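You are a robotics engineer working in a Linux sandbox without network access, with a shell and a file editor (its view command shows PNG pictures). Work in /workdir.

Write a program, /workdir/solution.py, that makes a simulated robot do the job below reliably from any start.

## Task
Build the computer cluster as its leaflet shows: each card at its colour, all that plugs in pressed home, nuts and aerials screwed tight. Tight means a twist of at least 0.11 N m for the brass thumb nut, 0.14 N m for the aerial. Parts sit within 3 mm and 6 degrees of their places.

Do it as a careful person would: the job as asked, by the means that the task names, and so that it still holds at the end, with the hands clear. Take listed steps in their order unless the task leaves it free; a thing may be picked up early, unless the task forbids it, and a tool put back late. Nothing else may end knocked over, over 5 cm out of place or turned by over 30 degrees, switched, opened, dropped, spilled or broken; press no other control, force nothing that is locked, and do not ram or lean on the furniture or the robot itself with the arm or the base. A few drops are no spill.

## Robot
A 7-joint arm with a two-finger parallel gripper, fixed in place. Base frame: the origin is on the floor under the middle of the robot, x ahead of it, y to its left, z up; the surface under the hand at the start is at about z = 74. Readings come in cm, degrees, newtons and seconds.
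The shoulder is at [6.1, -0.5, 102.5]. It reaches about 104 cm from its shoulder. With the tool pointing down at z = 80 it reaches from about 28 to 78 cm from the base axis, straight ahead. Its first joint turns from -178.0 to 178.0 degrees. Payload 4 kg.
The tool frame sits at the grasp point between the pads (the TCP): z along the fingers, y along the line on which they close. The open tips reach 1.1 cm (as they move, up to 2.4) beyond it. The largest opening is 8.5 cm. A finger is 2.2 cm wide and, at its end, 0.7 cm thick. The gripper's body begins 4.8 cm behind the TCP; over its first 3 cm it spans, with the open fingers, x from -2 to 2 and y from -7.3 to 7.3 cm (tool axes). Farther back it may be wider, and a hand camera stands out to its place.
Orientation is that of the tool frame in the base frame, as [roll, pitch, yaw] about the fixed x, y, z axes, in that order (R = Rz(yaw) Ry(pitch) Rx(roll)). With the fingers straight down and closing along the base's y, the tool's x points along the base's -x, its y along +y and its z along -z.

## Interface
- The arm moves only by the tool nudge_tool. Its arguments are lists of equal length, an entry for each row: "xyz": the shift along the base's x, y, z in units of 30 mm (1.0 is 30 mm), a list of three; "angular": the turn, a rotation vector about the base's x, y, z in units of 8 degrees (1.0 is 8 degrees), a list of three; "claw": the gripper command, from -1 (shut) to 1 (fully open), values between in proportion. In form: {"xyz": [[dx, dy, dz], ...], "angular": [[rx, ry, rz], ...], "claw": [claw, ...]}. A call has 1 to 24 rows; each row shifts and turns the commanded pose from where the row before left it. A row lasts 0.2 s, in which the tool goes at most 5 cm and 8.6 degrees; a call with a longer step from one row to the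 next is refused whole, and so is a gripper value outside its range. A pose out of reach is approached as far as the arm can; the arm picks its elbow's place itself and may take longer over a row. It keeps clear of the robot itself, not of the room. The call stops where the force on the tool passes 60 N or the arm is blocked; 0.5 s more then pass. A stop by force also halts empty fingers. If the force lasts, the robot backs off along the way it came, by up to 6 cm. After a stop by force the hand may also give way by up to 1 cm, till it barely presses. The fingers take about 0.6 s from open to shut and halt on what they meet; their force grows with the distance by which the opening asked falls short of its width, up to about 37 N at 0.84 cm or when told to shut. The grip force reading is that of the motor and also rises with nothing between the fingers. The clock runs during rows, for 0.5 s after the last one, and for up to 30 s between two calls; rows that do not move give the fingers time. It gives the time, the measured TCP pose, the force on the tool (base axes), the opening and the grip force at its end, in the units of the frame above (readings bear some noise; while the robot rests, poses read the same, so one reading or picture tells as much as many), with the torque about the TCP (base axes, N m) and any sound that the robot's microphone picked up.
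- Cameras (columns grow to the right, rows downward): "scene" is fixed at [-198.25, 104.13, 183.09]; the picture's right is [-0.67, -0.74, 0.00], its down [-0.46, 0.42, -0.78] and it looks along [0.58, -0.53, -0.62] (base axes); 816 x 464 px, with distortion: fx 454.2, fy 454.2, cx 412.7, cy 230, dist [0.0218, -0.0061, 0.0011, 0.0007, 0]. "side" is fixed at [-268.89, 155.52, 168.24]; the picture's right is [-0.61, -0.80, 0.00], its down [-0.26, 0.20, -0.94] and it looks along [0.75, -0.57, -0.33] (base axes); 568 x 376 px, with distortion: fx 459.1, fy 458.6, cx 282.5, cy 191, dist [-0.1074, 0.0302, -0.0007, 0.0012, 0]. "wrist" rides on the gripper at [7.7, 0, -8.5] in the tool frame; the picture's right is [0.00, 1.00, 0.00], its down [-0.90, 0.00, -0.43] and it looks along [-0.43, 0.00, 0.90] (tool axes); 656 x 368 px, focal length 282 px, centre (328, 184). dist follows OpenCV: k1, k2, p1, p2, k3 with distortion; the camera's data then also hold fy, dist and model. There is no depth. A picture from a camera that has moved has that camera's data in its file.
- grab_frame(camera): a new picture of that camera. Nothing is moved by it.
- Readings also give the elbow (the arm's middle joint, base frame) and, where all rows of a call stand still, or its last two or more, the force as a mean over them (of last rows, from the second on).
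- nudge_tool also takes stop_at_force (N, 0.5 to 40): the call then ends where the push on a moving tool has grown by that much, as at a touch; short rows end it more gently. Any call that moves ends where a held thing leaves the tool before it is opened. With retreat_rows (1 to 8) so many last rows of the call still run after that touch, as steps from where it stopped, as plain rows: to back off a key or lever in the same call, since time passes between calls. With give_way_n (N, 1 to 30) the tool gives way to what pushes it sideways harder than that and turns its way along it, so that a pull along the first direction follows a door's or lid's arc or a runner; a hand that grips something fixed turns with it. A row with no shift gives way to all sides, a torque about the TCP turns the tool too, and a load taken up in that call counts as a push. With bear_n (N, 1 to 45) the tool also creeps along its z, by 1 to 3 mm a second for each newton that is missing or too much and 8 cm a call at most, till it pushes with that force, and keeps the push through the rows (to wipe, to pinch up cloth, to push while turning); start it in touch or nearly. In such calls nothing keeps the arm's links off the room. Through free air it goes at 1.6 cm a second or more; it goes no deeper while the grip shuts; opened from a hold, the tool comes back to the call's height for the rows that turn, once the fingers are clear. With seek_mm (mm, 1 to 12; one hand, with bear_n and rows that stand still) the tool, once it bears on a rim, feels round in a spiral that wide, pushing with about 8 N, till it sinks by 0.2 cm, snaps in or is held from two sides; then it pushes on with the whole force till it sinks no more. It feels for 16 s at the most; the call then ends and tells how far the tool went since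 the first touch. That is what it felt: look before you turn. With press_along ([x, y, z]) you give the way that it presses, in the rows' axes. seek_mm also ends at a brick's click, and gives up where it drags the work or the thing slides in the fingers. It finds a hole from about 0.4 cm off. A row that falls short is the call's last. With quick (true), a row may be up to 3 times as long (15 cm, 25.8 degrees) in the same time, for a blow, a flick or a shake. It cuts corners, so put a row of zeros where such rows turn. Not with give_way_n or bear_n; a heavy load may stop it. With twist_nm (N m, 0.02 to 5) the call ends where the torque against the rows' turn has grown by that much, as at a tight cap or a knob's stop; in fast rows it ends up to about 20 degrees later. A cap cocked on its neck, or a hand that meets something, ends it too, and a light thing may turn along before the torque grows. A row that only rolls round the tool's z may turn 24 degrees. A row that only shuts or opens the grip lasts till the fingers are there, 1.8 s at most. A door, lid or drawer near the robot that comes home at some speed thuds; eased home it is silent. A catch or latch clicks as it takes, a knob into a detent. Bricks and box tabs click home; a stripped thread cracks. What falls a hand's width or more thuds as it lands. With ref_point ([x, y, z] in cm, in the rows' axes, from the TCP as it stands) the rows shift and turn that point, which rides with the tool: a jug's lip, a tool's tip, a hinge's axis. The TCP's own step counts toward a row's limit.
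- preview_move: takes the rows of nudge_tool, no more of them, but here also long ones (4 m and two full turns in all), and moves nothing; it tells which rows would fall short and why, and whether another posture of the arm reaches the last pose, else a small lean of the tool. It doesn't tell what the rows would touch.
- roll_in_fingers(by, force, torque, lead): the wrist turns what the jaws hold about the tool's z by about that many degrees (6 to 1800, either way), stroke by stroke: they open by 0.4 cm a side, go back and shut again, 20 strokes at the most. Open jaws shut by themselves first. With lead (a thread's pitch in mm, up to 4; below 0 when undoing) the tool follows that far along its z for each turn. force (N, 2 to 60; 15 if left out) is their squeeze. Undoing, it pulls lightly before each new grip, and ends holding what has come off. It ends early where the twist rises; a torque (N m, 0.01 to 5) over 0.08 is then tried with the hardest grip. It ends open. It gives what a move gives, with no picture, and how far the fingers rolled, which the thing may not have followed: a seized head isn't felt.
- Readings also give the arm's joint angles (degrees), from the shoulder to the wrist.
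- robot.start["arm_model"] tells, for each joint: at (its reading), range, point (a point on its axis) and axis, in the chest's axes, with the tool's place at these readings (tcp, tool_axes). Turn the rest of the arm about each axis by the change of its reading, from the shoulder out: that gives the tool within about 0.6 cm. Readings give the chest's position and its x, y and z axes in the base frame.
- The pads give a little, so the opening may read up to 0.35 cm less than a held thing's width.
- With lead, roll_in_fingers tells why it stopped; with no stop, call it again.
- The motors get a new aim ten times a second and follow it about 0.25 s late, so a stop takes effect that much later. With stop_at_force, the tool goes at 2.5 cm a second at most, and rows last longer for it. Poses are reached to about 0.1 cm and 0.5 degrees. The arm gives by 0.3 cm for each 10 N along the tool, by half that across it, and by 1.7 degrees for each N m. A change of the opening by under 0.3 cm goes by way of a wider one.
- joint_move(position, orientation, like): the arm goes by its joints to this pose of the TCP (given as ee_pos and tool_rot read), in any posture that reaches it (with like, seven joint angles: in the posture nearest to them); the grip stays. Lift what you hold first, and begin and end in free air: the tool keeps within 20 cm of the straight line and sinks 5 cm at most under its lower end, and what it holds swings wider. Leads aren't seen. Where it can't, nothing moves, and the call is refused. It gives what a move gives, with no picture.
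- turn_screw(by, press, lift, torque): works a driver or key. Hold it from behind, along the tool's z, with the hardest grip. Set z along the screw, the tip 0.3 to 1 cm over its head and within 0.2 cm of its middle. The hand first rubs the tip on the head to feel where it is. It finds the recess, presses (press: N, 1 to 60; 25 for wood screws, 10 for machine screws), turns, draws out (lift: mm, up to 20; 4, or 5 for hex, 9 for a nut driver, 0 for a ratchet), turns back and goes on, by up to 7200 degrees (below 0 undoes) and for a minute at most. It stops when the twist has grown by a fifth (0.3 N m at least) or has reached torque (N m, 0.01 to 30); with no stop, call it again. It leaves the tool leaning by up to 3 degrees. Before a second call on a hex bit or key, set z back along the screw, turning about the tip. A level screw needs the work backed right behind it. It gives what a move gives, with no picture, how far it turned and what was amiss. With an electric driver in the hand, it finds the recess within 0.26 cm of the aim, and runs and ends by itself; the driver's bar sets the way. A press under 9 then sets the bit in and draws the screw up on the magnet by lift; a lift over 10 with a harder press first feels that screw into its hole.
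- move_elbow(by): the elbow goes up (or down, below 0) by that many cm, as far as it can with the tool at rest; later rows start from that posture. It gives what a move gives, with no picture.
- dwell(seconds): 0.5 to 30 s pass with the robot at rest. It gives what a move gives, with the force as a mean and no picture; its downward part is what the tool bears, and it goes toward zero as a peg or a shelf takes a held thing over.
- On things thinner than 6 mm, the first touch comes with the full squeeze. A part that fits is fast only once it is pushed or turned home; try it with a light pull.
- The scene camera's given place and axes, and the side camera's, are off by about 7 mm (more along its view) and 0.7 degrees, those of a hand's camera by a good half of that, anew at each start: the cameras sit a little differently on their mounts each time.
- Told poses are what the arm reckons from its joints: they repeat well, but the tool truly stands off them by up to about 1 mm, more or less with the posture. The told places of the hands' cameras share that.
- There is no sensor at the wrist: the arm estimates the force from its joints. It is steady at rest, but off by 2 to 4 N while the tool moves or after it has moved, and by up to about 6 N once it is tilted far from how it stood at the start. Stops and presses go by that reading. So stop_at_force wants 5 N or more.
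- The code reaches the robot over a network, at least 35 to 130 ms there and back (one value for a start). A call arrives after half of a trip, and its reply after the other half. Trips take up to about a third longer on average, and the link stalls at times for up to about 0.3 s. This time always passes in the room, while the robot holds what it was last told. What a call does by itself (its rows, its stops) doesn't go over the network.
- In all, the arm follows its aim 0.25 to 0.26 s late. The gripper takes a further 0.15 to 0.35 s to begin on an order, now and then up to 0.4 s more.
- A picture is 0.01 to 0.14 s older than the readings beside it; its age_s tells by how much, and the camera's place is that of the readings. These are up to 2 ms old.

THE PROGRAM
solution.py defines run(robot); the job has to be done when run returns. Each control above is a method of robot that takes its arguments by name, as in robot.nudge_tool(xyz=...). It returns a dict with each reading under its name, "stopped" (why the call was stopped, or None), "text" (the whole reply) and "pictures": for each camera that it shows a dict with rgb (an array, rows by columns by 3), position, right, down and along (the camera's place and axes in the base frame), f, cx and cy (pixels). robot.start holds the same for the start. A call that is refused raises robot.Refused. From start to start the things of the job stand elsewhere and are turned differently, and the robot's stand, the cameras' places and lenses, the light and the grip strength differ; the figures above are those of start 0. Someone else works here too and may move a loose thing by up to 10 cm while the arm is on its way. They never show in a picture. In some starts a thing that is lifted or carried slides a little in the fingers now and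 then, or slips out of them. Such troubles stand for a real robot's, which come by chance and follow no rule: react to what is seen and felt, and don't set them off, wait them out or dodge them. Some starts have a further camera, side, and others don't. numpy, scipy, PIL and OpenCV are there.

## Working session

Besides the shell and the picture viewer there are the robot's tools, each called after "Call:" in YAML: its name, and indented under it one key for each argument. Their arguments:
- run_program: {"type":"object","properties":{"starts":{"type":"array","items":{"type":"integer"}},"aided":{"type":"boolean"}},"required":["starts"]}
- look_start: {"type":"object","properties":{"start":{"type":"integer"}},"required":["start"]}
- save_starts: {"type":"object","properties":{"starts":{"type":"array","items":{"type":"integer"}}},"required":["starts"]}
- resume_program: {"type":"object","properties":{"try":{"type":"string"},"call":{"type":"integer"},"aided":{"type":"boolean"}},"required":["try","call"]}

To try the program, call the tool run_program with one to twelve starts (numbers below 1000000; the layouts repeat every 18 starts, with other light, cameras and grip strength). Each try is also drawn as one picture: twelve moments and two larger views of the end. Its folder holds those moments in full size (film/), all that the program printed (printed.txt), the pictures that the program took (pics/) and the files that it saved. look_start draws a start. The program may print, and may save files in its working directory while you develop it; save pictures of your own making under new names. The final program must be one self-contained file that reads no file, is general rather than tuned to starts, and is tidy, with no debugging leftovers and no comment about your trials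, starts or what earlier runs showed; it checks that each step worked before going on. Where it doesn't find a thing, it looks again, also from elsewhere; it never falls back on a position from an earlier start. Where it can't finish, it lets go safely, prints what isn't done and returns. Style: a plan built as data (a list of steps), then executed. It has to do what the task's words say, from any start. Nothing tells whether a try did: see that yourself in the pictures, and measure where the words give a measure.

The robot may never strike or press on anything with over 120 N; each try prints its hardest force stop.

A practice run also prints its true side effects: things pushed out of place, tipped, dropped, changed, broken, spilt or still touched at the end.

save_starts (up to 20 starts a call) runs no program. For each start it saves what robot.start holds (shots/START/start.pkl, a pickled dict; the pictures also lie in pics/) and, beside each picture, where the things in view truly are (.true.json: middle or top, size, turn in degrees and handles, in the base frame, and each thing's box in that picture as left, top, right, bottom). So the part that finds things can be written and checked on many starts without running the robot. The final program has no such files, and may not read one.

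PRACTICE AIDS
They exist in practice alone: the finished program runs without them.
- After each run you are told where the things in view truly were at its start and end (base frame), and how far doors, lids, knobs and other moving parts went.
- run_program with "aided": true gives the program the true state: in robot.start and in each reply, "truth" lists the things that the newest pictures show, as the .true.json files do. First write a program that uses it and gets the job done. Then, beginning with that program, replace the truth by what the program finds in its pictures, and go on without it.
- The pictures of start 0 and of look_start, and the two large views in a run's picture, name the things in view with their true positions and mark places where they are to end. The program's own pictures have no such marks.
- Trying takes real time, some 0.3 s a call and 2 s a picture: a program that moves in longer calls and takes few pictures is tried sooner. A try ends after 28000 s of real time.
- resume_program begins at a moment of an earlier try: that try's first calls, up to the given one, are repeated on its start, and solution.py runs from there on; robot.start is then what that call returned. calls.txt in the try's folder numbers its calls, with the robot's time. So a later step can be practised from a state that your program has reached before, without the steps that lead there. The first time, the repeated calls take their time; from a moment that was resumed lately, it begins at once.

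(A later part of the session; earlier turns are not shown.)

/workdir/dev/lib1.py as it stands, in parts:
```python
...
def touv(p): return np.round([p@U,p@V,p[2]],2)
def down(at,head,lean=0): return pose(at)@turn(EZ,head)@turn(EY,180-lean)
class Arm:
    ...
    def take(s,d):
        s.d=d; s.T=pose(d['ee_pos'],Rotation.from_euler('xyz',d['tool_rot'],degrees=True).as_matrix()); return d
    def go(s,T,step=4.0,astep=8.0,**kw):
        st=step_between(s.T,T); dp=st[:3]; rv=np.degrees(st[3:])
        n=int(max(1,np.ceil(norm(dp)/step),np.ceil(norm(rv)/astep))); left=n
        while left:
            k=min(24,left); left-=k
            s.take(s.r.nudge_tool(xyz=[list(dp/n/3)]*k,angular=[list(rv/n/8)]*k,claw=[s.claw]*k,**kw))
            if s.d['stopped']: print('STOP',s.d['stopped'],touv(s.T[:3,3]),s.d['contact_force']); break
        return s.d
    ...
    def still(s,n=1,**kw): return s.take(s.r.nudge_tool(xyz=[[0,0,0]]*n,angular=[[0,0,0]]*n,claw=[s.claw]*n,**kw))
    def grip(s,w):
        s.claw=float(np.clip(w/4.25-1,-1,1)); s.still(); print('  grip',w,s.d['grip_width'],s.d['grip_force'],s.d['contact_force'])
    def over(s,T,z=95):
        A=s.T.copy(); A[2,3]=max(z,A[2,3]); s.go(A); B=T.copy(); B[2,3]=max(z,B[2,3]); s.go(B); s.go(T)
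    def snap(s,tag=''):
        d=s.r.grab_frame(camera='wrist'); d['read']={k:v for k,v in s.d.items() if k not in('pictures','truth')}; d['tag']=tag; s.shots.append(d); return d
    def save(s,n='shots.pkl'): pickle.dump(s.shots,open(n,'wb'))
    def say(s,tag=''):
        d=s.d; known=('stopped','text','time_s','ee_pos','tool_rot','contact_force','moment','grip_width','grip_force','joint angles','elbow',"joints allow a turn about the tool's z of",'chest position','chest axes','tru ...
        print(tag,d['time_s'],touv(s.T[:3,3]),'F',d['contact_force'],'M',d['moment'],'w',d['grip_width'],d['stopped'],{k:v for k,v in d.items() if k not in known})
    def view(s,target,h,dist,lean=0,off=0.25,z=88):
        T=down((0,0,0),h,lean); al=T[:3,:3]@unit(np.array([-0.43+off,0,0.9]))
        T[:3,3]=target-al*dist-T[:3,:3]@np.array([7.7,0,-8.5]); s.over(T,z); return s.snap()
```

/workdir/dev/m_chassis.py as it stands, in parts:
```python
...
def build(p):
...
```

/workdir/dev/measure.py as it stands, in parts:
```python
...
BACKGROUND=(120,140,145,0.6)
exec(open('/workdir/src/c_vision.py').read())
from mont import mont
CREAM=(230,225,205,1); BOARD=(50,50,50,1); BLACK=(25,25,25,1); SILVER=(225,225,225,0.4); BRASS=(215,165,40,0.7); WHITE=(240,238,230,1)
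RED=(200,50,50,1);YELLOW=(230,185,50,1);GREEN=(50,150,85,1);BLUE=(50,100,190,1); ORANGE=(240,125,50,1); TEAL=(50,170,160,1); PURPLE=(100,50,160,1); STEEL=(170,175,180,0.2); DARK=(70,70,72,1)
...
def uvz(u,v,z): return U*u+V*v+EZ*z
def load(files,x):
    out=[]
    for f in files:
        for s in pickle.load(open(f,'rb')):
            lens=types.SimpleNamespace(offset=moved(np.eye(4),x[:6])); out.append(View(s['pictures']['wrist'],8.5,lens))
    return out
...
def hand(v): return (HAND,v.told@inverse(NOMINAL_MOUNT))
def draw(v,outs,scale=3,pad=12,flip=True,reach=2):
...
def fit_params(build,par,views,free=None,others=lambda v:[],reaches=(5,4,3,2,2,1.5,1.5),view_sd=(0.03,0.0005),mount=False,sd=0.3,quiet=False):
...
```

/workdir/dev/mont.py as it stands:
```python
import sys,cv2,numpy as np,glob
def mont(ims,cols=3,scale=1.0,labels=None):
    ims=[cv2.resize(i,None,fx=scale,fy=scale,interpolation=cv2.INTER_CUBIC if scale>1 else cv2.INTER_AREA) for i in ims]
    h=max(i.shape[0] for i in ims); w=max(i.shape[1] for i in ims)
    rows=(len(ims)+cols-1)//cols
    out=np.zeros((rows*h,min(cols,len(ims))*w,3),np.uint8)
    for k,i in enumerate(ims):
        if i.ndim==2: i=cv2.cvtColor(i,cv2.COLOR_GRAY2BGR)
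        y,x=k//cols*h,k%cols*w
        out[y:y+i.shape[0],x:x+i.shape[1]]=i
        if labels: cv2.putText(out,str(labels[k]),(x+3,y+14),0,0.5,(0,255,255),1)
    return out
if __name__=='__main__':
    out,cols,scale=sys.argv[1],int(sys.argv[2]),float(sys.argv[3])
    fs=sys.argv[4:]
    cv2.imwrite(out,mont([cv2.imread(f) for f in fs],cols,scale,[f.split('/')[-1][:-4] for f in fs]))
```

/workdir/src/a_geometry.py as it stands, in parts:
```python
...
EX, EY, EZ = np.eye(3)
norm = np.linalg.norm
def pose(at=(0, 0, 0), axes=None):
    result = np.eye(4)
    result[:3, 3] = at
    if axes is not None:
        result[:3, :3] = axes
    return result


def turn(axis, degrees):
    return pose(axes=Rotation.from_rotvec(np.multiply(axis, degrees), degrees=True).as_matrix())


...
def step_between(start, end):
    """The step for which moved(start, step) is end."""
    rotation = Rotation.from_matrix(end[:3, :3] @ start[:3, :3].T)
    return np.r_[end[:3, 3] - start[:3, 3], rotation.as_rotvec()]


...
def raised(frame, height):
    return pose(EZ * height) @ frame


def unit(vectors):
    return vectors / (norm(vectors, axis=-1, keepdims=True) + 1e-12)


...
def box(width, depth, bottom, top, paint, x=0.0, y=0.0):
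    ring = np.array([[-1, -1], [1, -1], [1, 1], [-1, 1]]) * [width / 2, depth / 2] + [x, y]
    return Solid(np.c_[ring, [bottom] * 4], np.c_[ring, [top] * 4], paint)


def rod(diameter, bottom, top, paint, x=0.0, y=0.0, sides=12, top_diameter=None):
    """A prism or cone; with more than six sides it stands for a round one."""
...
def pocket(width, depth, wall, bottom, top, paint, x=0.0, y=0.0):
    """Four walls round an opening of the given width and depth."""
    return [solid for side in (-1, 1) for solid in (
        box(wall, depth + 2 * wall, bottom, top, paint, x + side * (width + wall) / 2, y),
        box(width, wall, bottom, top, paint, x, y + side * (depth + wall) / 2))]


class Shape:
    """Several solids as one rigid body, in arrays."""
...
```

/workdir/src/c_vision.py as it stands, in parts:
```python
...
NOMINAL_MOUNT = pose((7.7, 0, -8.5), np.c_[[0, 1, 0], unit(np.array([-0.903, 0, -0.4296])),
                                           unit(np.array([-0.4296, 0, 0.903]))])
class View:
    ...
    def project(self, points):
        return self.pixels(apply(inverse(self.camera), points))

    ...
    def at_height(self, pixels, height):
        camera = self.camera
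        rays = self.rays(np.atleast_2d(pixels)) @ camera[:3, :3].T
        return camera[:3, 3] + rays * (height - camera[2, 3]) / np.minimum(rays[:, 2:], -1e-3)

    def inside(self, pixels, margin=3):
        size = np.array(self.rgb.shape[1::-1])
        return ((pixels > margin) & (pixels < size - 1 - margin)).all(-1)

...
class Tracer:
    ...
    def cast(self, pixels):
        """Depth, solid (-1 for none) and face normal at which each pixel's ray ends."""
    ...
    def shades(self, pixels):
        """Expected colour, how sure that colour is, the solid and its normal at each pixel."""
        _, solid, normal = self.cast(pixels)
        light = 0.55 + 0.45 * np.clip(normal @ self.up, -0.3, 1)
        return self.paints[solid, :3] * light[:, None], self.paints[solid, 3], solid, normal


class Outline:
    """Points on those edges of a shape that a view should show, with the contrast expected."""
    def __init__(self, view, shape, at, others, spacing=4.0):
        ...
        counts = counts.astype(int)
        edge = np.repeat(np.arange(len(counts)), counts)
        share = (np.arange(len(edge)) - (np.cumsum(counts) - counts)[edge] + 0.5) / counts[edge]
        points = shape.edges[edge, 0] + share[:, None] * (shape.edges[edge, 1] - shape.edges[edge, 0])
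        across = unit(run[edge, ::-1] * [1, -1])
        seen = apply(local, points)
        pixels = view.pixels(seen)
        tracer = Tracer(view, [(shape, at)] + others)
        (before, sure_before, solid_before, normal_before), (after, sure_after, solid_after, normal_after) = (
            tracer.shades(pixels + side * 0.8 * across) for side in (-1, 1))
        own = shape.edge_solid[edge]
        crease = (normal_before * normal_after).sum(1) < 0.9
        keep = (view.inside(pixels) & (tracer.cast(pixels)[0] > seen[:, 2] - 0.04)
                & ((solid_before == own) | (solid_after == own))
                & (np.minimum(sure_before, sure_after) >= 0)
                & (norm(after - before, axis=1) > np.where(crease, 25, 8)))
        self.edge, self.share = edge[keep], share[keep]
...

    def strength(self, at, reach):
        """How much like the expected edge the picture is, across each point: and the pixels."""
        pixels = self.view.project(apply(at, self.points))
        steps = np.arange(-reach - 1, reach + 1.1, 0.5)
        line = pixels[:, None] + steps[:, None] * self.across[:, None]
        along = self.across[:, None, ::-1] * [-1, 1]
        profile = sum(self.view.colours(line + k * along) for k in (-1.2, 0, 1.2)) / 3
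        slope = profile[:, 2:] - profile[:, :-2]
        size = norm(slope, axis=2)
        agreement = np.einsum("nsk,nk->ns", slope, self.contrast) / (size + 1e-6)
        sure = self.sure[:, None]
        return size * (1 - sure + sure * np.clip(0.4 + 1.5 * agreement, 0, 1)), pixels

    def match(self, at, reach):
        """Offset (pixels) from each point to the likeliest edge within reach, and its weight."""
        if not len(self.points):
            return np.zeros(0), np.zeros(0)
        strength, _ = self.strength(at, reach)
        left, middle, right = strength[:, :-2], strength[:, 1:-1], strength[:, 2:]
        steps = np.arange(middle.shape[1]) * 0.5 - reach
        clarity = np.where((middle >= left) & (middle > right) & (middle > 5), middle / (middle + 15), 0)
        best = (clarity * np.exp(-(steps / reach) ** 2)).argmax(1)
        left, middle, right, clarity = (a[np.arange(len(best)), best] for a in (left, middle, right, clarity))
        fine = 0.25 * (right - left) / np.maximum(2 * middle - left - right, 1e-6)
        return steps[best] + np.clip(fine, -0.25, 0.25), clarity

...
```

View /workdir/v/a.png

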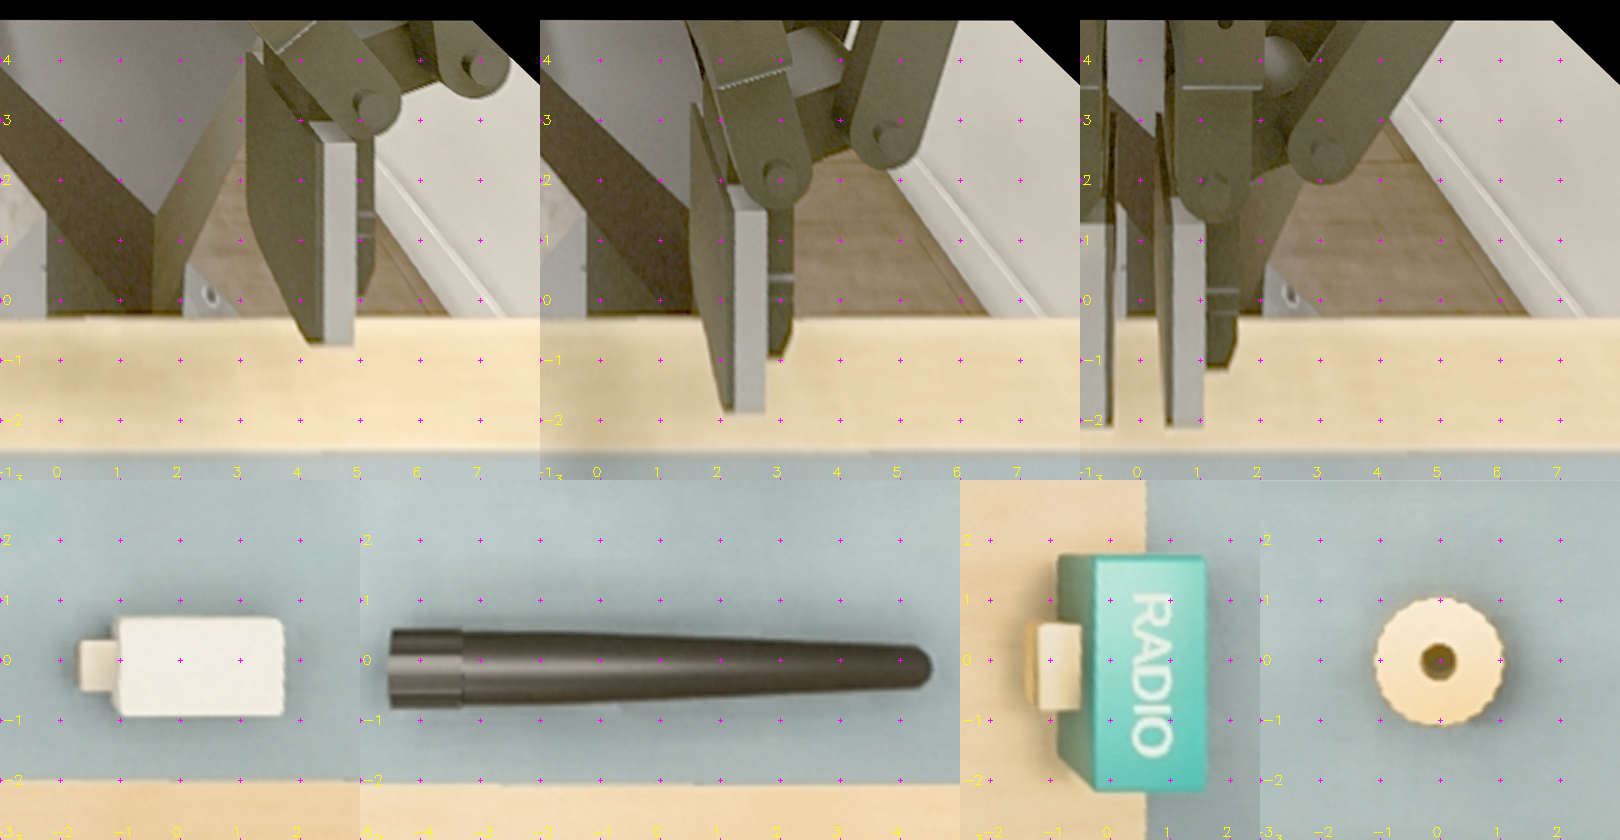

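```bash
cd /workdir/dev; cat > m_parts.py <<'EOF'
from measure import *
x=np.load('x11b.npy')
Vs=load(['/workdir/runs/004_start11/shots.pkl','/workdir/runs/003_start11/shots.pkl'],x); L=load(['/workdir/runs/005_start11/shots.pkl'],x)
NS=lambda p:types.SimpleNamespace(**p)
def at(u,v,z=0,yaw=-45): return pose(uvz(u,v,74+z))@turn(EZ,yaw)
ims=[]
def job(name,build,par,vs,showv,free=None,scale=3,**kw):
    print(name); fit_params(build,par,vs,free,reaches=(6,5,4,3,3,2,2,1.5,1.5),**kw); B=build(par)
    for v in showv: ims.append(draw(v,[(Outline(v,s,a,[hand(v)]+B[:i]+B[i+1:],3),a) for i,(s,a) in enumerate(B)],scale))
def cards(p):
    p=NS(p); R=[box(p.pw,p.pd,0,p.ph,CREAM,p.px,p.py)]; B=[]
    for k,c in enumerate((YELLOW,BLUE,RED,GREEN)):
        X=(k-1.5)*p.pitch; R+=pocket(p.sw,p.sd,p.wall,p.ph,p.sh,CREAM,X,0)
        S=[box(p.cw,p.cd,p.c0,p.c1,c,0,p.cy),box(p.hw,p.hd,p.c1,p.c1+.002,BLACK,p.hx,p.hy),box(.16,p.bd,0.7,p.c0,c)]
        B.append((Shape(S),at(p.u,p.v)@pose((X,0,0.42))@turn(EY,getattr(p,'t%d'%k))))
    return B+[(Shape(R),at(p.u,p.v))]
job('cards',cards,dict(u=-30.6,v=59.4,pw=15,pd=8.6,ph=.4,px=0,py=0,pitch=3.6,sw=.3,sd=6.5,wall=.3,sh=1.6,cw=1.6,cd=5.6,c0=6.5,c1=8.3,cy=0,hw=.4,hd=1,hx=0,hy=1.6,bd=6.4,t0=3,t1=3,t2=3,t3=3),Vs[21:27]+[Vs[63],Vs[56],Vs[14],Vs[6],L[26]],[Vs[24],Vs[63]])
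def sticks(p):
    p=NS(p); R=[box(p.pw,p.pd,0,p.ph,CREAM,p.px,p.py)]; B=[]
    for k in range(4):
        X=(k-1.5)*p.pitch; R+=pocket(p.sw,p.sd,.3,p.ph,p.sh,CREAM,X,0)
        B.append((Shape([box(p.cw,p.cd,p.c0,p.c1,WHITE)]),at(p.u,p.v)@pose((X,0,0.5))))
    return B+[(Shape(R),at(p.u,p.v))]
job('sticks',sticks,dict(u=-30.5,v=39.9,pw=14,pd=2.8,ph=.4,px=0,py=0,pitch=3.4,sw=.35,sd=.9,sh=1.1,cw=.8,cd=1.6,c0=.65,c1=3.4),Vs[27:31]+[Vs[62],Vs[25],Vs[21],Vs[61]],[Vs[62]])
def drives(p):
    p=NS(p); R=[box(p.pw,p.pd,0,p.ph,CREAM,p.px,p.py)]; B=[]
    for k in range(3):
        X=(k-1)*p.pitch; R+=pocket(p.sw,p.sd+.6*(k==2),.3,p.ph,p.sh,CREAM,X,0)
        B.append((Shape([box(p.fw,p.fd,0,p.f1,ORANGE) if k==2 else box(p.cw,p.cd,0,p.c1,STEEL)]),at(p.u,p.v)@pose((X,0,0.4))))
    return B+[(Shape(R),at(p.u,p.v))]
job('drives',drives,dict(u=21.3,v=61.4,pw=14.6,pd=8.4,ph=.4,px=1.2,py=0,pitch=4,sw=.9,sd=5.5,sh=1.6,cw=.8,cd=5.4,c1=7.8,fw=.8,fd=6,f1=7),Vs[31:37]+[Vs[64],Vs[65],Vs[38],Vs[39],Vs[58]],[Vs[64]])
def aer(p):
    p=NS(p); R=[box(p.pw,p.pd,0,p.ph,CREAM,p.px,p.py)]; B=[]
    for k in (-.5,.5):
        B.append((Shape([rod(p.d0,0,2.5,BLACK),rod(p.d0,2.5,p.h,BLACK,top_diameter=p.d1)]),at(p.u,p.v)@pose((k*p.pitch,0,0.4))))
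    return B+[(Shape(R),at(p.u,p.v))]
job('aer',aer,dict(u=27,v=50.9,pw=7.4,pd=3.2,ph=.4,px=0,py=0,pitch=4,d0=1.3,d1=.75,h=8.9),Vs[33:40]+[Vs[64],Vs[65]],[Vs[65]])
def mrack(p):
    p=NS(p); R=[box(p.pw,p.pd,0,p.ph,CREAM)]+pocket(p.w1,p.d1,.3,p.ph,p.h,CREAM,p.x1)+pocket(p.w2,p.d2,.3,p.ph,p.h,CREAM,p.x2)
    return [(Shape(R),at(p.u,p.v))]
a=Vs[37].at_height(np.array([[656-(468-328)*2,368-(1190-1104)*2],[656-(560-328)*2,368-(1166-1104)*2]]),74.4); print(a@U,a@V)
job('mrack',mrack,dict(u=(a@U).mean(),v=(a@V).mean(),pw=abs(np.diff(a@U))[0],pd=4.6,ph=.4,w1=2.7,d1=.7,w2=1.5,d2=.9,h=1.2,x1=-4,x2=4),Vs[33:40]+[Vs[44],Vs[45],Vs[59]],[Vs[37]])
def fan(p):
    p=NS(p); return [(Shape([box(p.w,p.d,0,p.h,DARK)]),at(p.u,p.v,0,p.yaw))]
job('fan',fan,dict(u=-9.2,v=67.35,yaw=-87,w=2,d=6,h=6),[Vs[k] for k in (1,5,7,15,17,18,47,48,56)],[Vs[47]])
def power(p):
    p=NS(p); return [(Shape([box(p.w,p.d,p.z0,p.z1,PURPLE),box(p.fw,p.fd,p.z1,p.z2,SILVER)]),at(p.u,p.v,0,p.yaw))]
job('power',power,dict(u=1.8,v=67.35,yaw=-67,w=5.2,d=2.6,z0=.75,z1=2.7,fw=4.9,fd=2.4,z2=3.35),[Vs[k] for k in (1,2,5,8,17,19,20,47,48,49,64)],[Vs[48]])
def radio(p):
    p=NS(p); return [(Shape([box(p.w,p.d,p.z0,p.z1,TEAL),box(p.fw,p.fd,p.z1,p.z1+.01,SILVER)]),at(p.u,p.v,0,p.yaw))]
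job('radio',radio,dict(u=18.4,v=30.6,yaw=-111,w=3.8,d=2.4,z0=.75,z1=2.55,fw=2.4,fd=1.4),Vs[38:46],[Vs[45]])
def bar(p):
    p=NS(p); return [(Shape([box(p.w,p.d,0,p.z1,SILVER)]+[rod(p.D,p.z1,p.z1+.002,DARK,s*p.hx) for s in(-1,1)]),at(p.u,p.v,0,p.yaw))]
job('bar',bar,dict(u=-39.5,v=47.8,yaw=115,w=17.4,d=1.5,z1=.8,D=.6,hx=7.8),Vs[21:31]+Vs[61:64]+[L[27],L[28],L[31]],[L[31]])
def nut(p):
    p=NS(p); return [(Shape([rod(p.w,0,p.z1,BRASS),rod(p.D,p.z1,p.z1+.002,DARK)]),at(p.u,p.v,0))]
a=L[2].at_height(np.array([322.,73]),75.3)[0]
job('nut',nut,dict(u=a@U,v=a@V,w=2.15,z1=1.3,D=.6),L[2:5]+Vs[59:62],[L[3]])
ims=[cv2.resize(i,None,fx=min(1,520/i.shape[1],400/i.shape[0]),fy=min(1,520/i.shape[1],400/i.shape[0]),interpolation=cv2.INTER_AREA) for i in ims]
cv2.imwrite('../v/a.png',mont(ims,3))
EOF
rm ../v/a.png; python3 m_parts.py
```

```text
cards
med 0.262 u=-30.534(10) v=59.371(9) pw=15.654(12) pd=8.422(6) ph=0.180(13) px=0.007(4) py=0.000(2) pitch=3.617(2) sw=0.325(8) sd=6.619(10) wall=0.235(3) sh=1.570(14) cw=1.600(2) cd=5.606(4) c0=6.806(12) c1=8.186(8) cy=0.003(2) hw=0.428(4) hd=1.038(5) hx=-0.002(2) hy=1.409(3) bd=6.385(5) t0=2.719(28) t1=2.712(23) t2=2.699(22) t3=2.685(26)
sticks
med 0.219 u=-30.532(11) v=39.838(11) pw=14.101(28) pd=3.037(3) ph=0.031(6) px=0.166(13) py=0.007(2) pitch=3.433(2) sw=0.278(6) sd=0.842(9) sh=1.075(17) cw=0.790(3) cd=1.571(5) c0=0.430(16) c1=3.086(8)
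drives
med 0.198 u=21.290(9) v=61.433(10) pw=15.714(10) pd=7.666(6) ph=0.057(9) px=1.211(3) py=-0.007(3) pitch=4.029(2) sw=0.893(5) sd=5.523(8) sh=1.418(11) cw=0.725(3) cd=5.400(8) c1=7.508(9) fw=0.805(4) fd=5.962(11) f1=6.734(9)
aer
med 0.177 u=26.994(11) v=50.859(10) pw=7.951(11) pd=2.993(5) ph=0.324(20) px=0.013(5) py=0.001(3) pitch=3.991(6) d0=1.251(6) d1=0.774(5) h=8.723(17)
[30.69552389 14.41083091] [42.38458341 37.73957449]
mrack
med 0.108 u=22.519(11) v=39.803(11) pw=16.121(10) pd=4.436(4) ph=0.041(6) w1=2.681(8) d1=0.654(5) w2=1.475(12) d2=0.880(8) h=0.925(6) x1=-4.237(5) x2=4.041(7)
fan
med 0.144 u=-9.137(11) v=67.327(13) yaw=-87.326(59) w=1.968(4) d=5.885(9) h=5.890(8)
power
med 0.297 u=1.816(11) v=67.282(16) yaw=-66.967(66) w=5.027(13) d=2.421(9) z0=0.567(33) z1=2.565(23) fw=4.811(9) fd=2.412(6) z2=3.345(22)
radio
med 0.267 u=18.363(12) v=30.560(11) yaw=-110.483(85) w=3.724(8) d=2.338(6) z0=0.776(27) z1=2.552(22) fw=2.409(6) fd=1.518(5)
bar
med 0.161 u=-39.415(10) v=47.810(9) yaw=115.300(26) w=17.351(17) d=1.490(3) z1=0.700(5) D=0.516(8) hx=7.804(9)
nut
med 0.208 u=0.447(14) v=39.488(13) w=2.200(6) z1=1.146(28) D=0.600(7)
```

View /workdir/v/a.png

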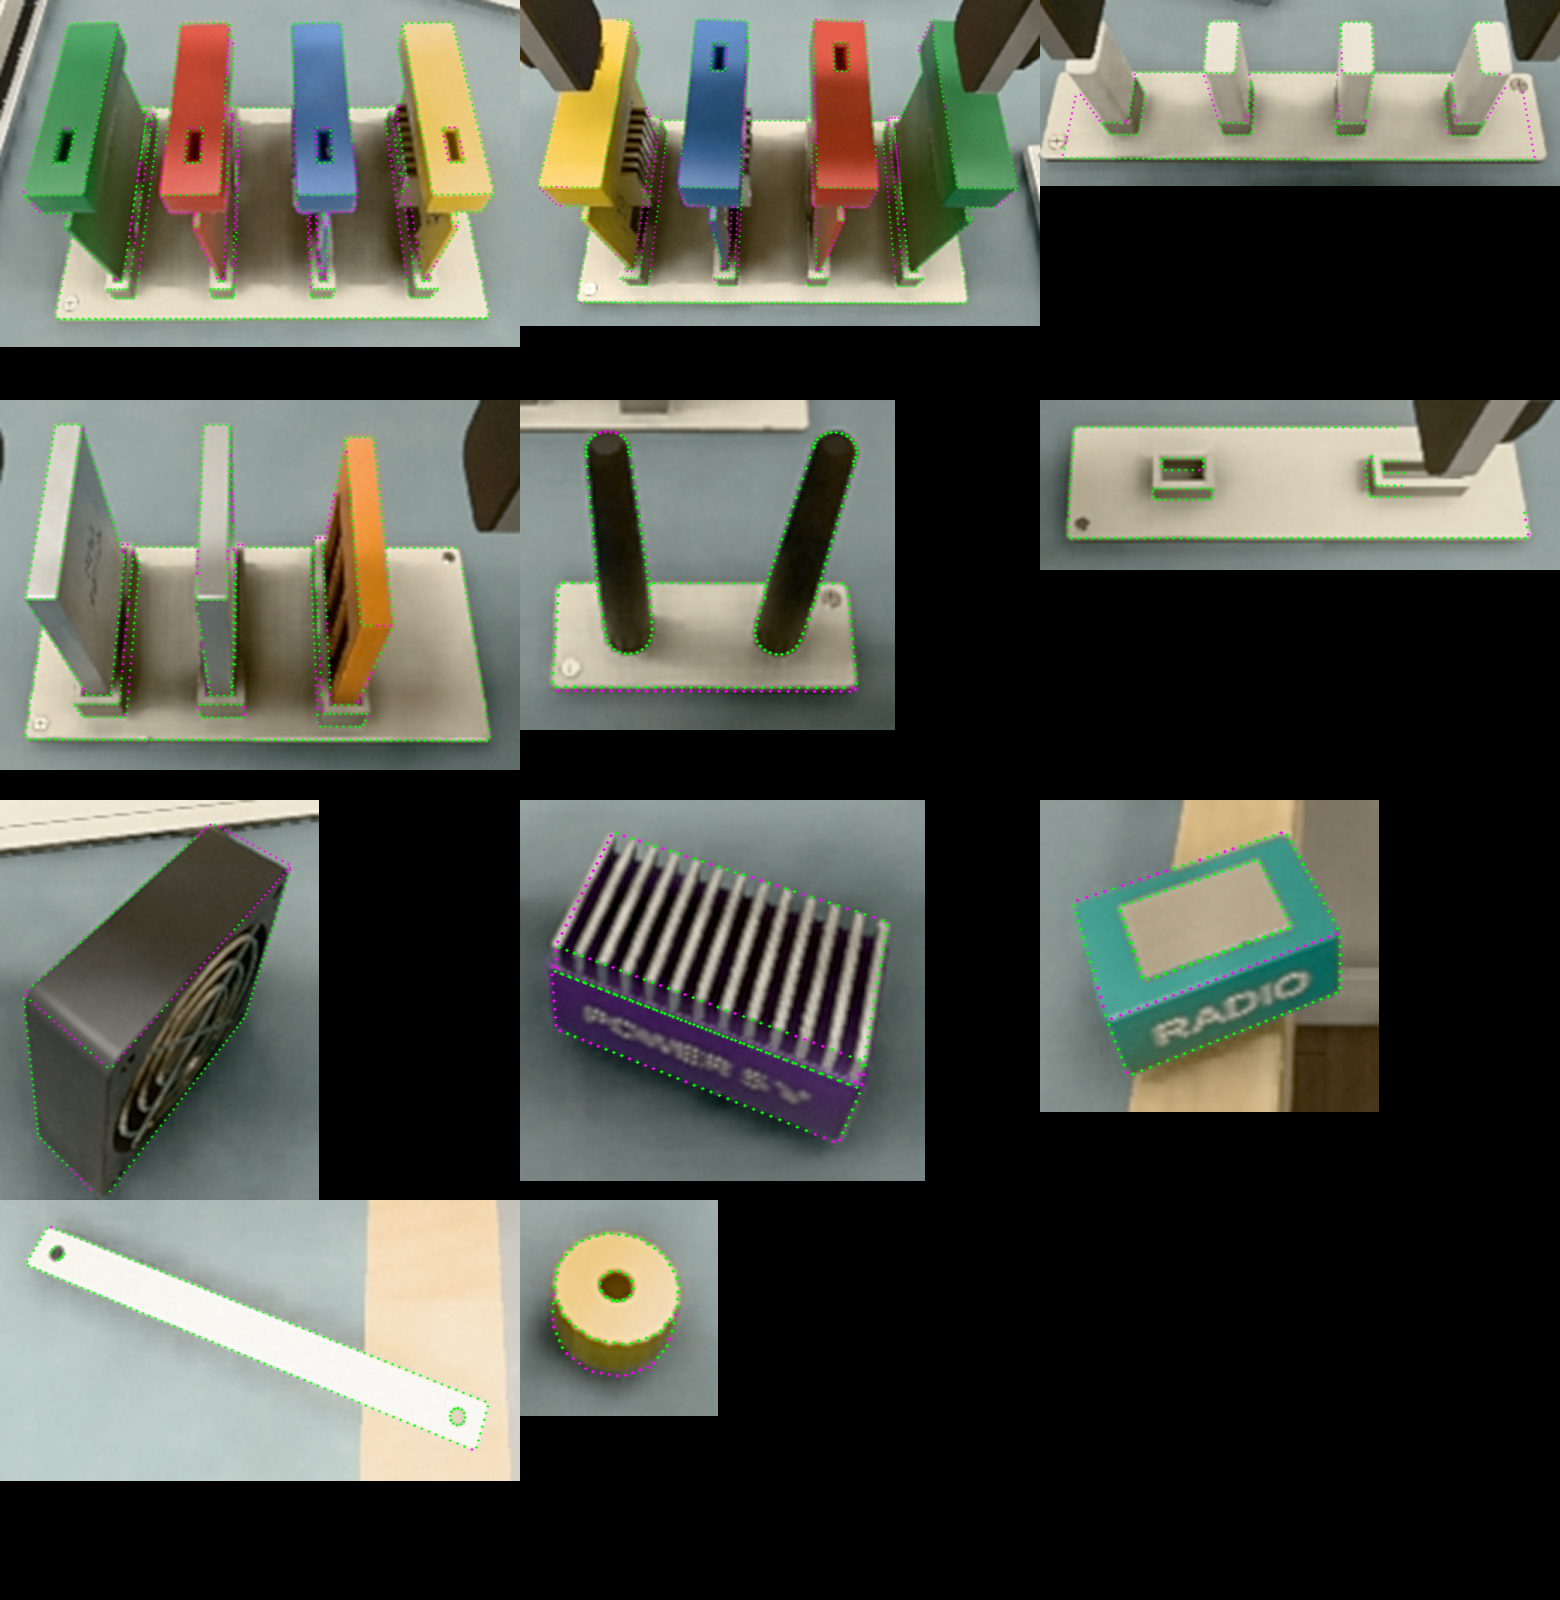

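```bash
cd /workdir; python3 - <<'EOF'
s=open('src/c_vision.py').read()
old=s[s.index("        (before, sure_before"):s.index("    def strength")]
new='''        probes = pixels + np.array([-2.5, -0.8, 0.8, 2.5])[:, None, None] * across
        colour, sure, solid = (a.reshape((4, len(edge)) + a.shape[1:])
                               for a in tracer.shades(probes.reshape(-1, 2)))
        contrasts = np.diff(colour, axis=0)
        size, contrast = norm(contrasts[1], axis=1), unit(contrasts[1])
        rival = np.maximum((contrasts[0] * contrast).sum(1), (contrasts[2] * contrast).sum(1))
        keep = (view.inside(pixels) & (tracer.cast(pixels)[0] > seen[:, 2] - 0.04)
                & (solid[1:3] == shape.edge_solid[edge]).any(0) & (sure.min(0) >= 0)
                & (size > 15) & (rival < 0.7 * size))
        self.edge, self.share = edge[keep], share[keep]
        self.points, self.across, self.contrast = points[keep], across[keep], contrast[keep]
        self.sure = (sure[1:3].min(0) * np.clip(size / 60 - 0.5, 0, 1))[keep]
        self.weight = np.clip(size / 80, 0.2, 1)[keep]

'''
s=s.replace(old,new)
s=s.replace('''how sure that colour is, the solid and its normal at each pixel."""''','''how sure that colour is, and the solid at each pixel."""''')
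s=s.replace("light = 0.55 + 0.45 * np.clip(normal @ self.up, -0.3, 1)","light = 0.5 + 0.5 * np.clip(normal @ self.up, -0.3, 1)")
s=s.replace("self.paints[solid, 3], solid, normal","self.paints[solid, 3], solid")
s=s.replace("np.clip(fine, -0.25, 0.25), clarity","np.clip(fine, -0.25, 0.25), clarity * self.weight")
open('src/c_vision.py','w').write(s)
EOF
cd dev; cat > m_joint.py <<'EOF'
import m_chassis as C
from measure import *
Vs=C.Vs; NS=lambda p:types.SimpleNamespace(**p)
def at(u,v,z=0,yaw=-45): return pose(uvz(u,v,74+z))@turn(EZ,yaw)
def racks(p):
    p=NS(p); B=[]
    for k,c in enumerate((YELLOW,BLUE,RED,GREEN)):
        B.append((Shape([box(1.6,5.6,6.9,p.c1,c),box(.42,1.03,p.c1,p.c1+.002,BLACK,0,1.4)]),at(p.cu,p.cv)@pose(((k-1.5)*3.6,0,0.41))@turn(EY,2.7)))
        B.append((Shape([box(.8,1.6,.65,3.4,WHITE)]),at(p.su,p.sv,p.sz)@pose(((k-1.5)*3.4,0,0))))
    for k in range(3): B.append((Shape([box(.8,6,1.2,7,ORANGE) if k==2 else box(.8,5.4,1.2,7.8,STEEL)]),at(p.du,p.dv,p.dz)@pose(((k-1)*4,0,0))))
    return B
par=pickle.load(open('par_chassis.pkl','rb')); par.update(pw=30,pd=18,bw=29.4,bd=17.4,ph=1.02,v=par['v']-.155)
for k in ('ly','ry0','ry1','py','jy','fy','dy','sy','my','ny'): par[k]+=.155
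def ch(p): return C.build({**p,'ph':p['bh']-.01})
par.pop('ph')
vs=Vs[:21]+Vs[56:62]
fit_params(ch,par,vs,mount=True,reaches=(3,3,2,2,2,1.5,1.5)); x=step_between(np.eye(4),vs[0].lens.offset); print(x.round(4))
for v in Vs: v.lens.offset=vs[0].lens.offset.copy()
vs=Vs[21:40]+Vs[62:]
fit_params(racks,dict(c1=8.25,cu=-30.53,cv=59.37,su=-30.53,sv=39.84,sz=.4,du=21.3,dv=61.43,dz=.3),vs,reaches=(3,3,2,2,2,1.5,1.5))
np.save('x11b.npy',x)
# pads
F=load(['/workdir/runs/004_start11/fingers.pkl'],x); W=[8.53,6.4,4.21,2.13,.84,0]
PAD=(130,130,130,1)
ims=[]
for v,w in zip(F,W):
    v.told=NOMINAL_MOUNT.copy()
    g=cv2.cvtColor(v.rgb,cv2.COLOR_RGB2GRAY)
    im=cv2.resize(v.rgb[200:330,180:480,::-1],None,fx=3,fy=3,interpolation=cv2.INTER_CUBIC); im=(255*(im/255.)**.6).astype(np.uint8)
    tip=1.1-4.4+np.sqrt(5.749**2-(w/2-.55)**2)
    for s in(-1,1):
        for X in(-1.1,1.1):
            for y,z in ((0,0),(.65,0),(0,-3.75),(.65,-3.75)):
                q=v.project(np.array([X,s*(w/2+y),tip+z])); cv2.circle(im,tuple(np.round((q-[180,200]+.5)*3).astype(int).tolist()),2,(0,255,0) if X>0 else (0,0,255),-1)
    ims.append(im[::-1,::-1])
cv2.imwrite('../v/a.png',mont(ims[:5:2]+ims[5:],2))
EOF
rm ../v/a.png; python3 m_joint.py
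```

```text
med 0.234 u=-3.990(6) v=52.827(6) yaw=-44.987(32) pw=30.156(22) pd=18.185(13) bw=29.526(22) bd=17.538(13) bh=0.383(10) pitch=3.196(2) ly=-4.293(3) lw=2.229(5) ld=0.930(3) ry0=-3.395(2) ry1=3.409(3) rw=0.937(2) rd=0.398(2) rh=5.549(11) px=7.797(5) py=-1.390(2) pD=1.094(2) pH=8.925(13) sD=0.492(4) sH=10.327(15) jx=13.234(10) jy=7.386(6) jD=1.309(6) jH=2.341(12) jsD=0.516(9) jsH=3.282(18) fx=-10.189(7) fw=2.042(3) fd=6.022(6) fh=1.956(11) fy=0.003(2) dx=-13.387(10) dw=0.824(3) dd=6.011(7) dh=1.932(11) dy=0.008(3) wall=0.343(1) s1=10.392(7) s2=13.383(10) sw=0.805(2) sd=5.397(6) sh=2.553(11) sy=0.005(2) mx=-5.194(5) my=-6.891(5) mw=2.607(7) md=0.610(4) mh=1.269(11) nx=5.196(4) ny=-6.891(5) nw=1.406(6) nd=0.809(5) mwall=0.342(2)
[-2.233e-01 -4.800e-03  7.271e-01 -3.500e-03 -2.900e-03  4.000e-04]
med 0.443 c1=7.738(9) cu=-30.491(9) cv=59.382(10) su=-30.497(9) sv=39.880(11) sz=-0.145(11) du=21.286(10) dv=61.376(11) dz=-0.287(12)
```

View /workdir/v/a.png

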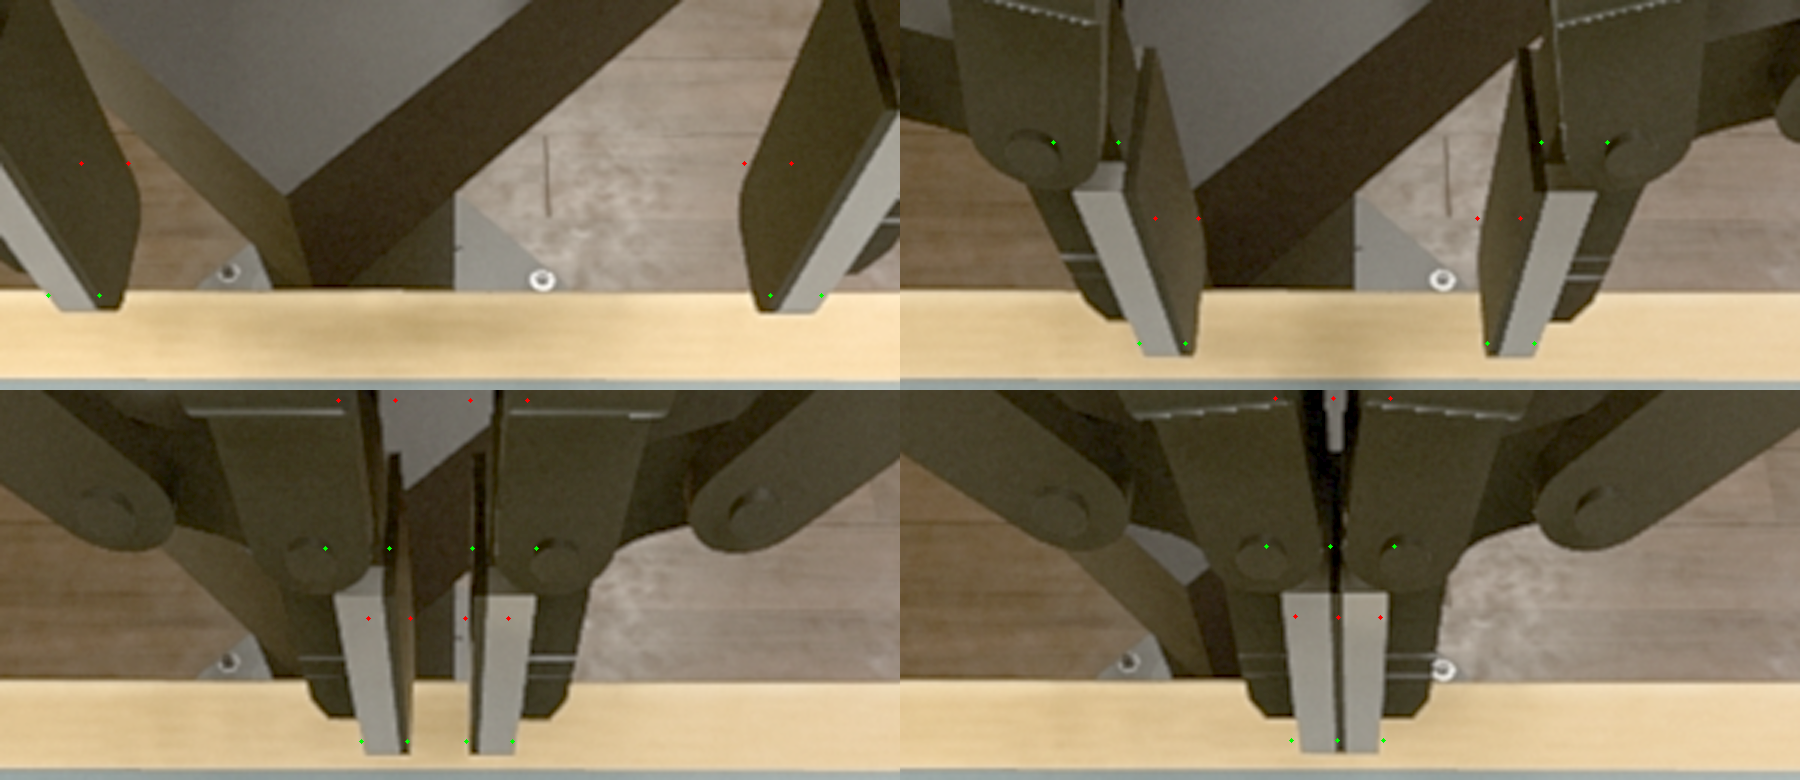

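```bash
cd /workdir; cat >> dev/lib1.py <<'EOF'
def tip(w): return -3.3+np.sqrt(5.749**2-(w/2-.55)**2)
def ch(x,y,z=0): return uvz(-4+x,52.84+y,74+z)
def pick(a,name,at,h,w,opening,shift=None,lift=4):
    "at: finger tips"
    at=at+EZ*tip(w); a.over(down(at+EZ*4,h),93); a.grip(opening); a.go(down(at+EZ*2.5,h),2); a.go(down(at,h),1); a.grip(0)
    if shift is not None: at=at+shift; a.go(down(at,h))
    a.go(down(at+EZ*lift,h),1); a.say('picked '+name)
def push(a,T,z0,z1,step=0.15,fmax=35):
    "stepwise descent log"
    a.over(raised(T,z0+1),93); a.go(raised(T,z0)); a.snap(); out=[]
    print('   hover err',np.round(step_between(T,a.T)[:2],2))
    for k in range(int((z0-z1)/step)):
        a.take(a.r.nudge_tool(xyz=[[0,0,-step/3]],angular=[[0,0,0]],claw=[a.claw])); f=a.d['contact_force']
        out.append('%.2f:%.0f'%(a.T[2,3]-T[2,3],f[2])+('!'+str(a.d.get('sound',a.d.get('heard'))) if 'click' in a.d['text'] else ''))
        if 'click' in a.d['text']: txt=[l for l in a.d['text'].split('\n') if 'click' in l]; print(txt)
        if f[2]>fmax or a.d['stopped']: break
    print('   ',*out); a.say('   end')
def release(a,w,lift=6):
    a.go(raised(a.T,max(0,a.d['contact_force'][2])*0.03)); a.grip(w); a.go(raised(a.T,lift),2)
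EOF
cat > solution.py <<'EOF'
exec(open('/workdir/dev/lib1.py').read())
def run(robot):
    a=Arm(robot)
    a.go(down(uvz(-15,45,100),-70)); a.grip(0)
    for n,p in (('table',ch(-12,-12.5,0)),('board',ch(0,7.5,1.2)),('bay',ch(13.4,0,3.4))):
        a.over(down(p+EZ*3,-135),92); a.still(8,bear_n=6); a.say(n); a.still(8,bear_n=16); a.say(n)
    pick(a,'power',uvz(1.816,67.28,75.2),-67,2.6,4.0); push(a,down(ch(-5.2,-6.9,1.2+1.2+tip(2.6)),-45),1.3,-1.5); release(a,3.4)
    pick(a,'radio',uvz(18.36,30.56,75.0),-110.5,2.4,4.0); push(a,down(ch(5.2,-6.9,1.2+1.0+tip(2.4)),-45),1.3,-1.5); release(a,3.2)
    pick(a,'filter',uvz(25.3,61.42,74.4+4.5),-135,.8,2.4); push(a,down(ch(-13.4,0,1.2+4.5+tip(.8)),-135),2.0,-1.5); release(a,1.8)
    a.save()
EOF
sed -i 's/a.over(down(at+EZ\*4,h),93)/a.over(down(at+EZ*4,h),98)/; s/a.over(raised(T,z0+1),93)/a.over(raised(T,z0+1),98)/' dev/lib1.py
cat >> solution.py <<'EOF'
    pick(a,'fan',uvz(-9.14,67.33,74+3.8),-177.3,2,3.6); push(a,down(ch(-10.2,0,1.2+3.8+tip(2)),-135),2.0,-1.5); release(a,2.6)
    pick(a,'drive',uvz(17.3,61.42,74.4+5.3),-135,.8,2.4); push(a,down(ch(13.4,0,1.2+5.3+tip(.8)),-135),2.6,-1.5); release(a,1.6)
    pick(a,'drive',uvz(21.3,61.42,74.4+5.3),-135,.8,2.4); push(a,down(ch(10.4,0,1.2+5.3+tip(.8)),-135),2.6,-1.5); release(a,1.6)
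    pick(a,'card',uvz(-30.53+5.4+.36,59.37,74.4+7.0),-135,1.6,2.3,-U*.36); push(a,down(ch(1.6,0,1.2+7.0+tip(1.6)),-135),5.6,-1.5,.2); release(a,2.2)
    d=a.view(ch(0,0,2),-135,26)
    for t in d['truth']: print(t['name'],touv(t['centre']-ch(0,0)),t['yaw'],t['tilt'],t['foot_top_z'])
    a.save()
EOF
```

```text
(no output)
```

Call:
run_program:
  starts: [11]
  aided: true

```text
start 11: the program ran to its end; ended at 304 s after 287 calls; force stops 0; side effects: none; picture: runs/006_start11/film.png
truly, at the start (base frame, cm): cluster chassis middle [34.6, 40.3, 79.6], turned -45.0 degrees; dust filter middle [61.4, 25.6, 77.9], turned -45.0 degrees; cluster fan middle [41.2, 54.2, 77.0], turned -87.0 degrees; locking bar middle [6.0, 61.8, 74.4], turned 115.0 degrees; red computer card middle [21.9, 62.2, 78.6], turned -45.0 degrees; boot stick middle [3.1, 53.5, 76.2], turned -45.0 degrees; yellow computer card middle [16.8, 67.3, 78.6], turned -45.0 degrees; boot stick middle [5.5, 51.1, 76.2], turned -45.0 degrees; green computer card middle [24.5, 59.7, 78.6], turned -45.0 degrees; boot stick middle [7.9, 48.6, 76.2], turned -45.0 degrees; blue computer card middle [19.4, 64.8, 78.6], turned -45.0 degrees; boot stick middle [10.3, 46.2, 76.2], turned -45.0 degrees; storage drive middle [55.7, 31.3, 78.3], turned -45.0 degrees; storage drive middle [58.5, 28.4, 78.3], turned -45.0 degrees; power module middle [49.0, 46.4, 75.7], turned -67.0 degrees; radio module middle [34.7, 8.7, 75.3], turned -111.0 degrees
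truly, at the end (base frame, cm): cluster chassis middle [34.5, 40.1, 79.6], turned -45.0 degrees; dust filter middle [25.1, 49.6, 78.6], turned -45.0 degrees; cluster fan middle [27.3, 47.3, 78.1], turned -45.0 degrees; locking bar middle [6.0, 61.8, 74.4], turned 115.0 degrees; red computer card middle [21.9, 62.2, 78.6], turned -45.0 degrees; boot stick middle [3.1, 53.5, 76.2], turned -45.0 degrees; yellow computer card middle [16.8, 67.3, 78.6], turned -45.0 degrees; boot stick middle [5.5, 51.1, 76.2], turned -45.0 degrees; green computer card middle [35.4, 38.7, 82.6], turned -44.0 degrees; boot stick middle [7.9, 48.6, 76.2], turned -45.0 degrees; blue computer card middle [19.4, 64.8, 78.6], turned -45.0 degrees; boot stick middle [10.3, 46.2, 76.2], turned -45.0 degrees; storage drive middle [44.0, 30.7, 79.0], turned -45.0 degrees; storage drive middle [41.9, 32.8, 79.0], turned -45.0 degrees; power module middle [26.0, 38.9, 76.9], turned -45.0 degrees; radio module middle [33.3, 31.6, 76.5], turned -45.0 degrees
0.06, 0.14] w 2.0 None {}
  grip 2.6 2.57 0.2 [-1.3, 4.2, 0.6]
  grip 2.4 2.4 0.1 [-0.2, 1.3, 0.6]
  grip 0 0.81 40.1 [1.1, 0.6, -0.4]
picked drive 198.1 [17.32 61.44 86.07] F [-1.0, 1.0, -1.5] M [-0.05, -0.15, 0.0] w 0.81 None {}
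   hover err [-0.   -0.03]
    2.45:1 2.30:1 2.04:0 1.95:2 1.88:1 1.83:2 1.53:1 1.45:2 1.25:1 1.09:2 1.02:2 0.83:2 0.65:3 0.54:2 0.34:1 0.19:1 0.15:1 0.01:4 -0.08:4 -0.08:6 -0.08:10 -0.08:12 -0.08:16 -0.08:18 -0.08:22 -0.08:24 -0.08:27
   end 223.3 [ 9.46 52.88 82.87] F [-4.4, -0.4, 27.1] M [-0.4, 0.06, -0.04] w 0.81 None {}
  grip 1.6 1.57 0.0 [0.7, 0.4, 0.6]
  grip 2.4 2.35 0.0 [-0.5, 1.3, 0.4]
  grip 0 0.81 39.6 [0.8, 0.2, 1.5]
picked drive 238.7 [21.32 61.41 85.99] F [0.1, 0.6, -2.6] M [-0.22, 0.01, 0.06] w 0.81 None {}
   hover err [-0.01 -0.02]
    2.45:-0 2.34:-0 2.18:-0 2.02:-0 1.91:1 1.82:2 1.60:-0 1.37:0 1.30:2 1.11:2 0.98:0 0.84:1 0.74:0 0.53:-0 0.46:0 0.23:1 0.12:0 0.01:4 -0.03:5 -0.03:5 -0.04:6 -0.04:12 -0.04:14 -0.05:19 -0.05:22 -0.06:24 -0.06:23
   end 264.8 [ 6.45 52.92 82.89] F [-2.7, -4.9, 23.4] M [-0.15, -0.35, 0.17] w 0.81 None {}
  grip 1.6 1.57 0.1 [1.2, 0.8, -0.2]
  grip 2.3 2.27 0.1 [0.0, -0.1, 0.4]
  grip 0 1.65 39.9 [-0.4, 0.0, 0.5]
picked card 280.1 [-25.23  59.44  87.83] F [0.0, 0.6, -0.9] M [-0.22, 0.07, 0.06] w 1.59 None {}
   hover err [-0.04  0.02]
    5.39:0 5.12:-0 4.92:1 4.78:0 4.53:1 4.33:1 4.31:3 4.30:7 4.29:11 4.28:15 4.28:17 4.26:21 4.25:24 4.24:29 4.24:31 4.23:34 4.22:38
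   end 298.2 [-2.44 52.79 88.86] F [-8.9, -8.4, 37.5] M [-0.23, 0.0, -0.01] w 1.59 None {}
  grip 2.2 2.19 0.0 [0.5, -0.9, 0.1]
cluster chassis [ 0.04 -0.09  5.6 ] -45.0 0 [74.0, 85.2]
dust filter [-13.32  -0.02   4.6 ] -45.0 0 [75.1, 82.1]
cluster fan [-10.14  -0.09   4.1 ] -45.0 0 [75.1, 81.1]
locking bar [-35.46  -4.9    0.4 ] 115.0 0 [74.0, 74.8]
red computer card [-24.5    6.63   4.6 ] -45.0 3 [74.4, 82.8]
boot stick [-31.64 -12.82   2.2 ] -45.0 0 [74.5, 77.9]
yellow computer card [-31.71   6.63   4.6 ] -45.0 3 [74.4, 82.8]
boot stick [-28.24 -12.82   2.2 ] -45.0 0 [74.5, 77.9]
green computer card [ 1.67 -0.44  8.6 ] -44.0 9 [78.0, 87.2]
boot stick [-24.78 -12.89   2.2 ] -45.0 0 [74.5, 77.9]
blue computer card [-28.1   6.7   4.6] -45.0 3 [74.4, 82.8]
boot stick [-21.39 -12.89   2.2 ] -45.0 0 [74.5, 77.9]
storage drive [13.4  -0.02  5.  ] -45.0 0 [75.1, 82.9]
storage drive [10.43 -0.02  5.  ] -45.0 0 [75.1, 82.9]
power module [-5.12 -6.95  2.9 ] -45.0 0 [75.2, 78.6]
radio module [ 5.2  -6.95  2.5 ] -45.0 0 [75.2, 77.8]
```

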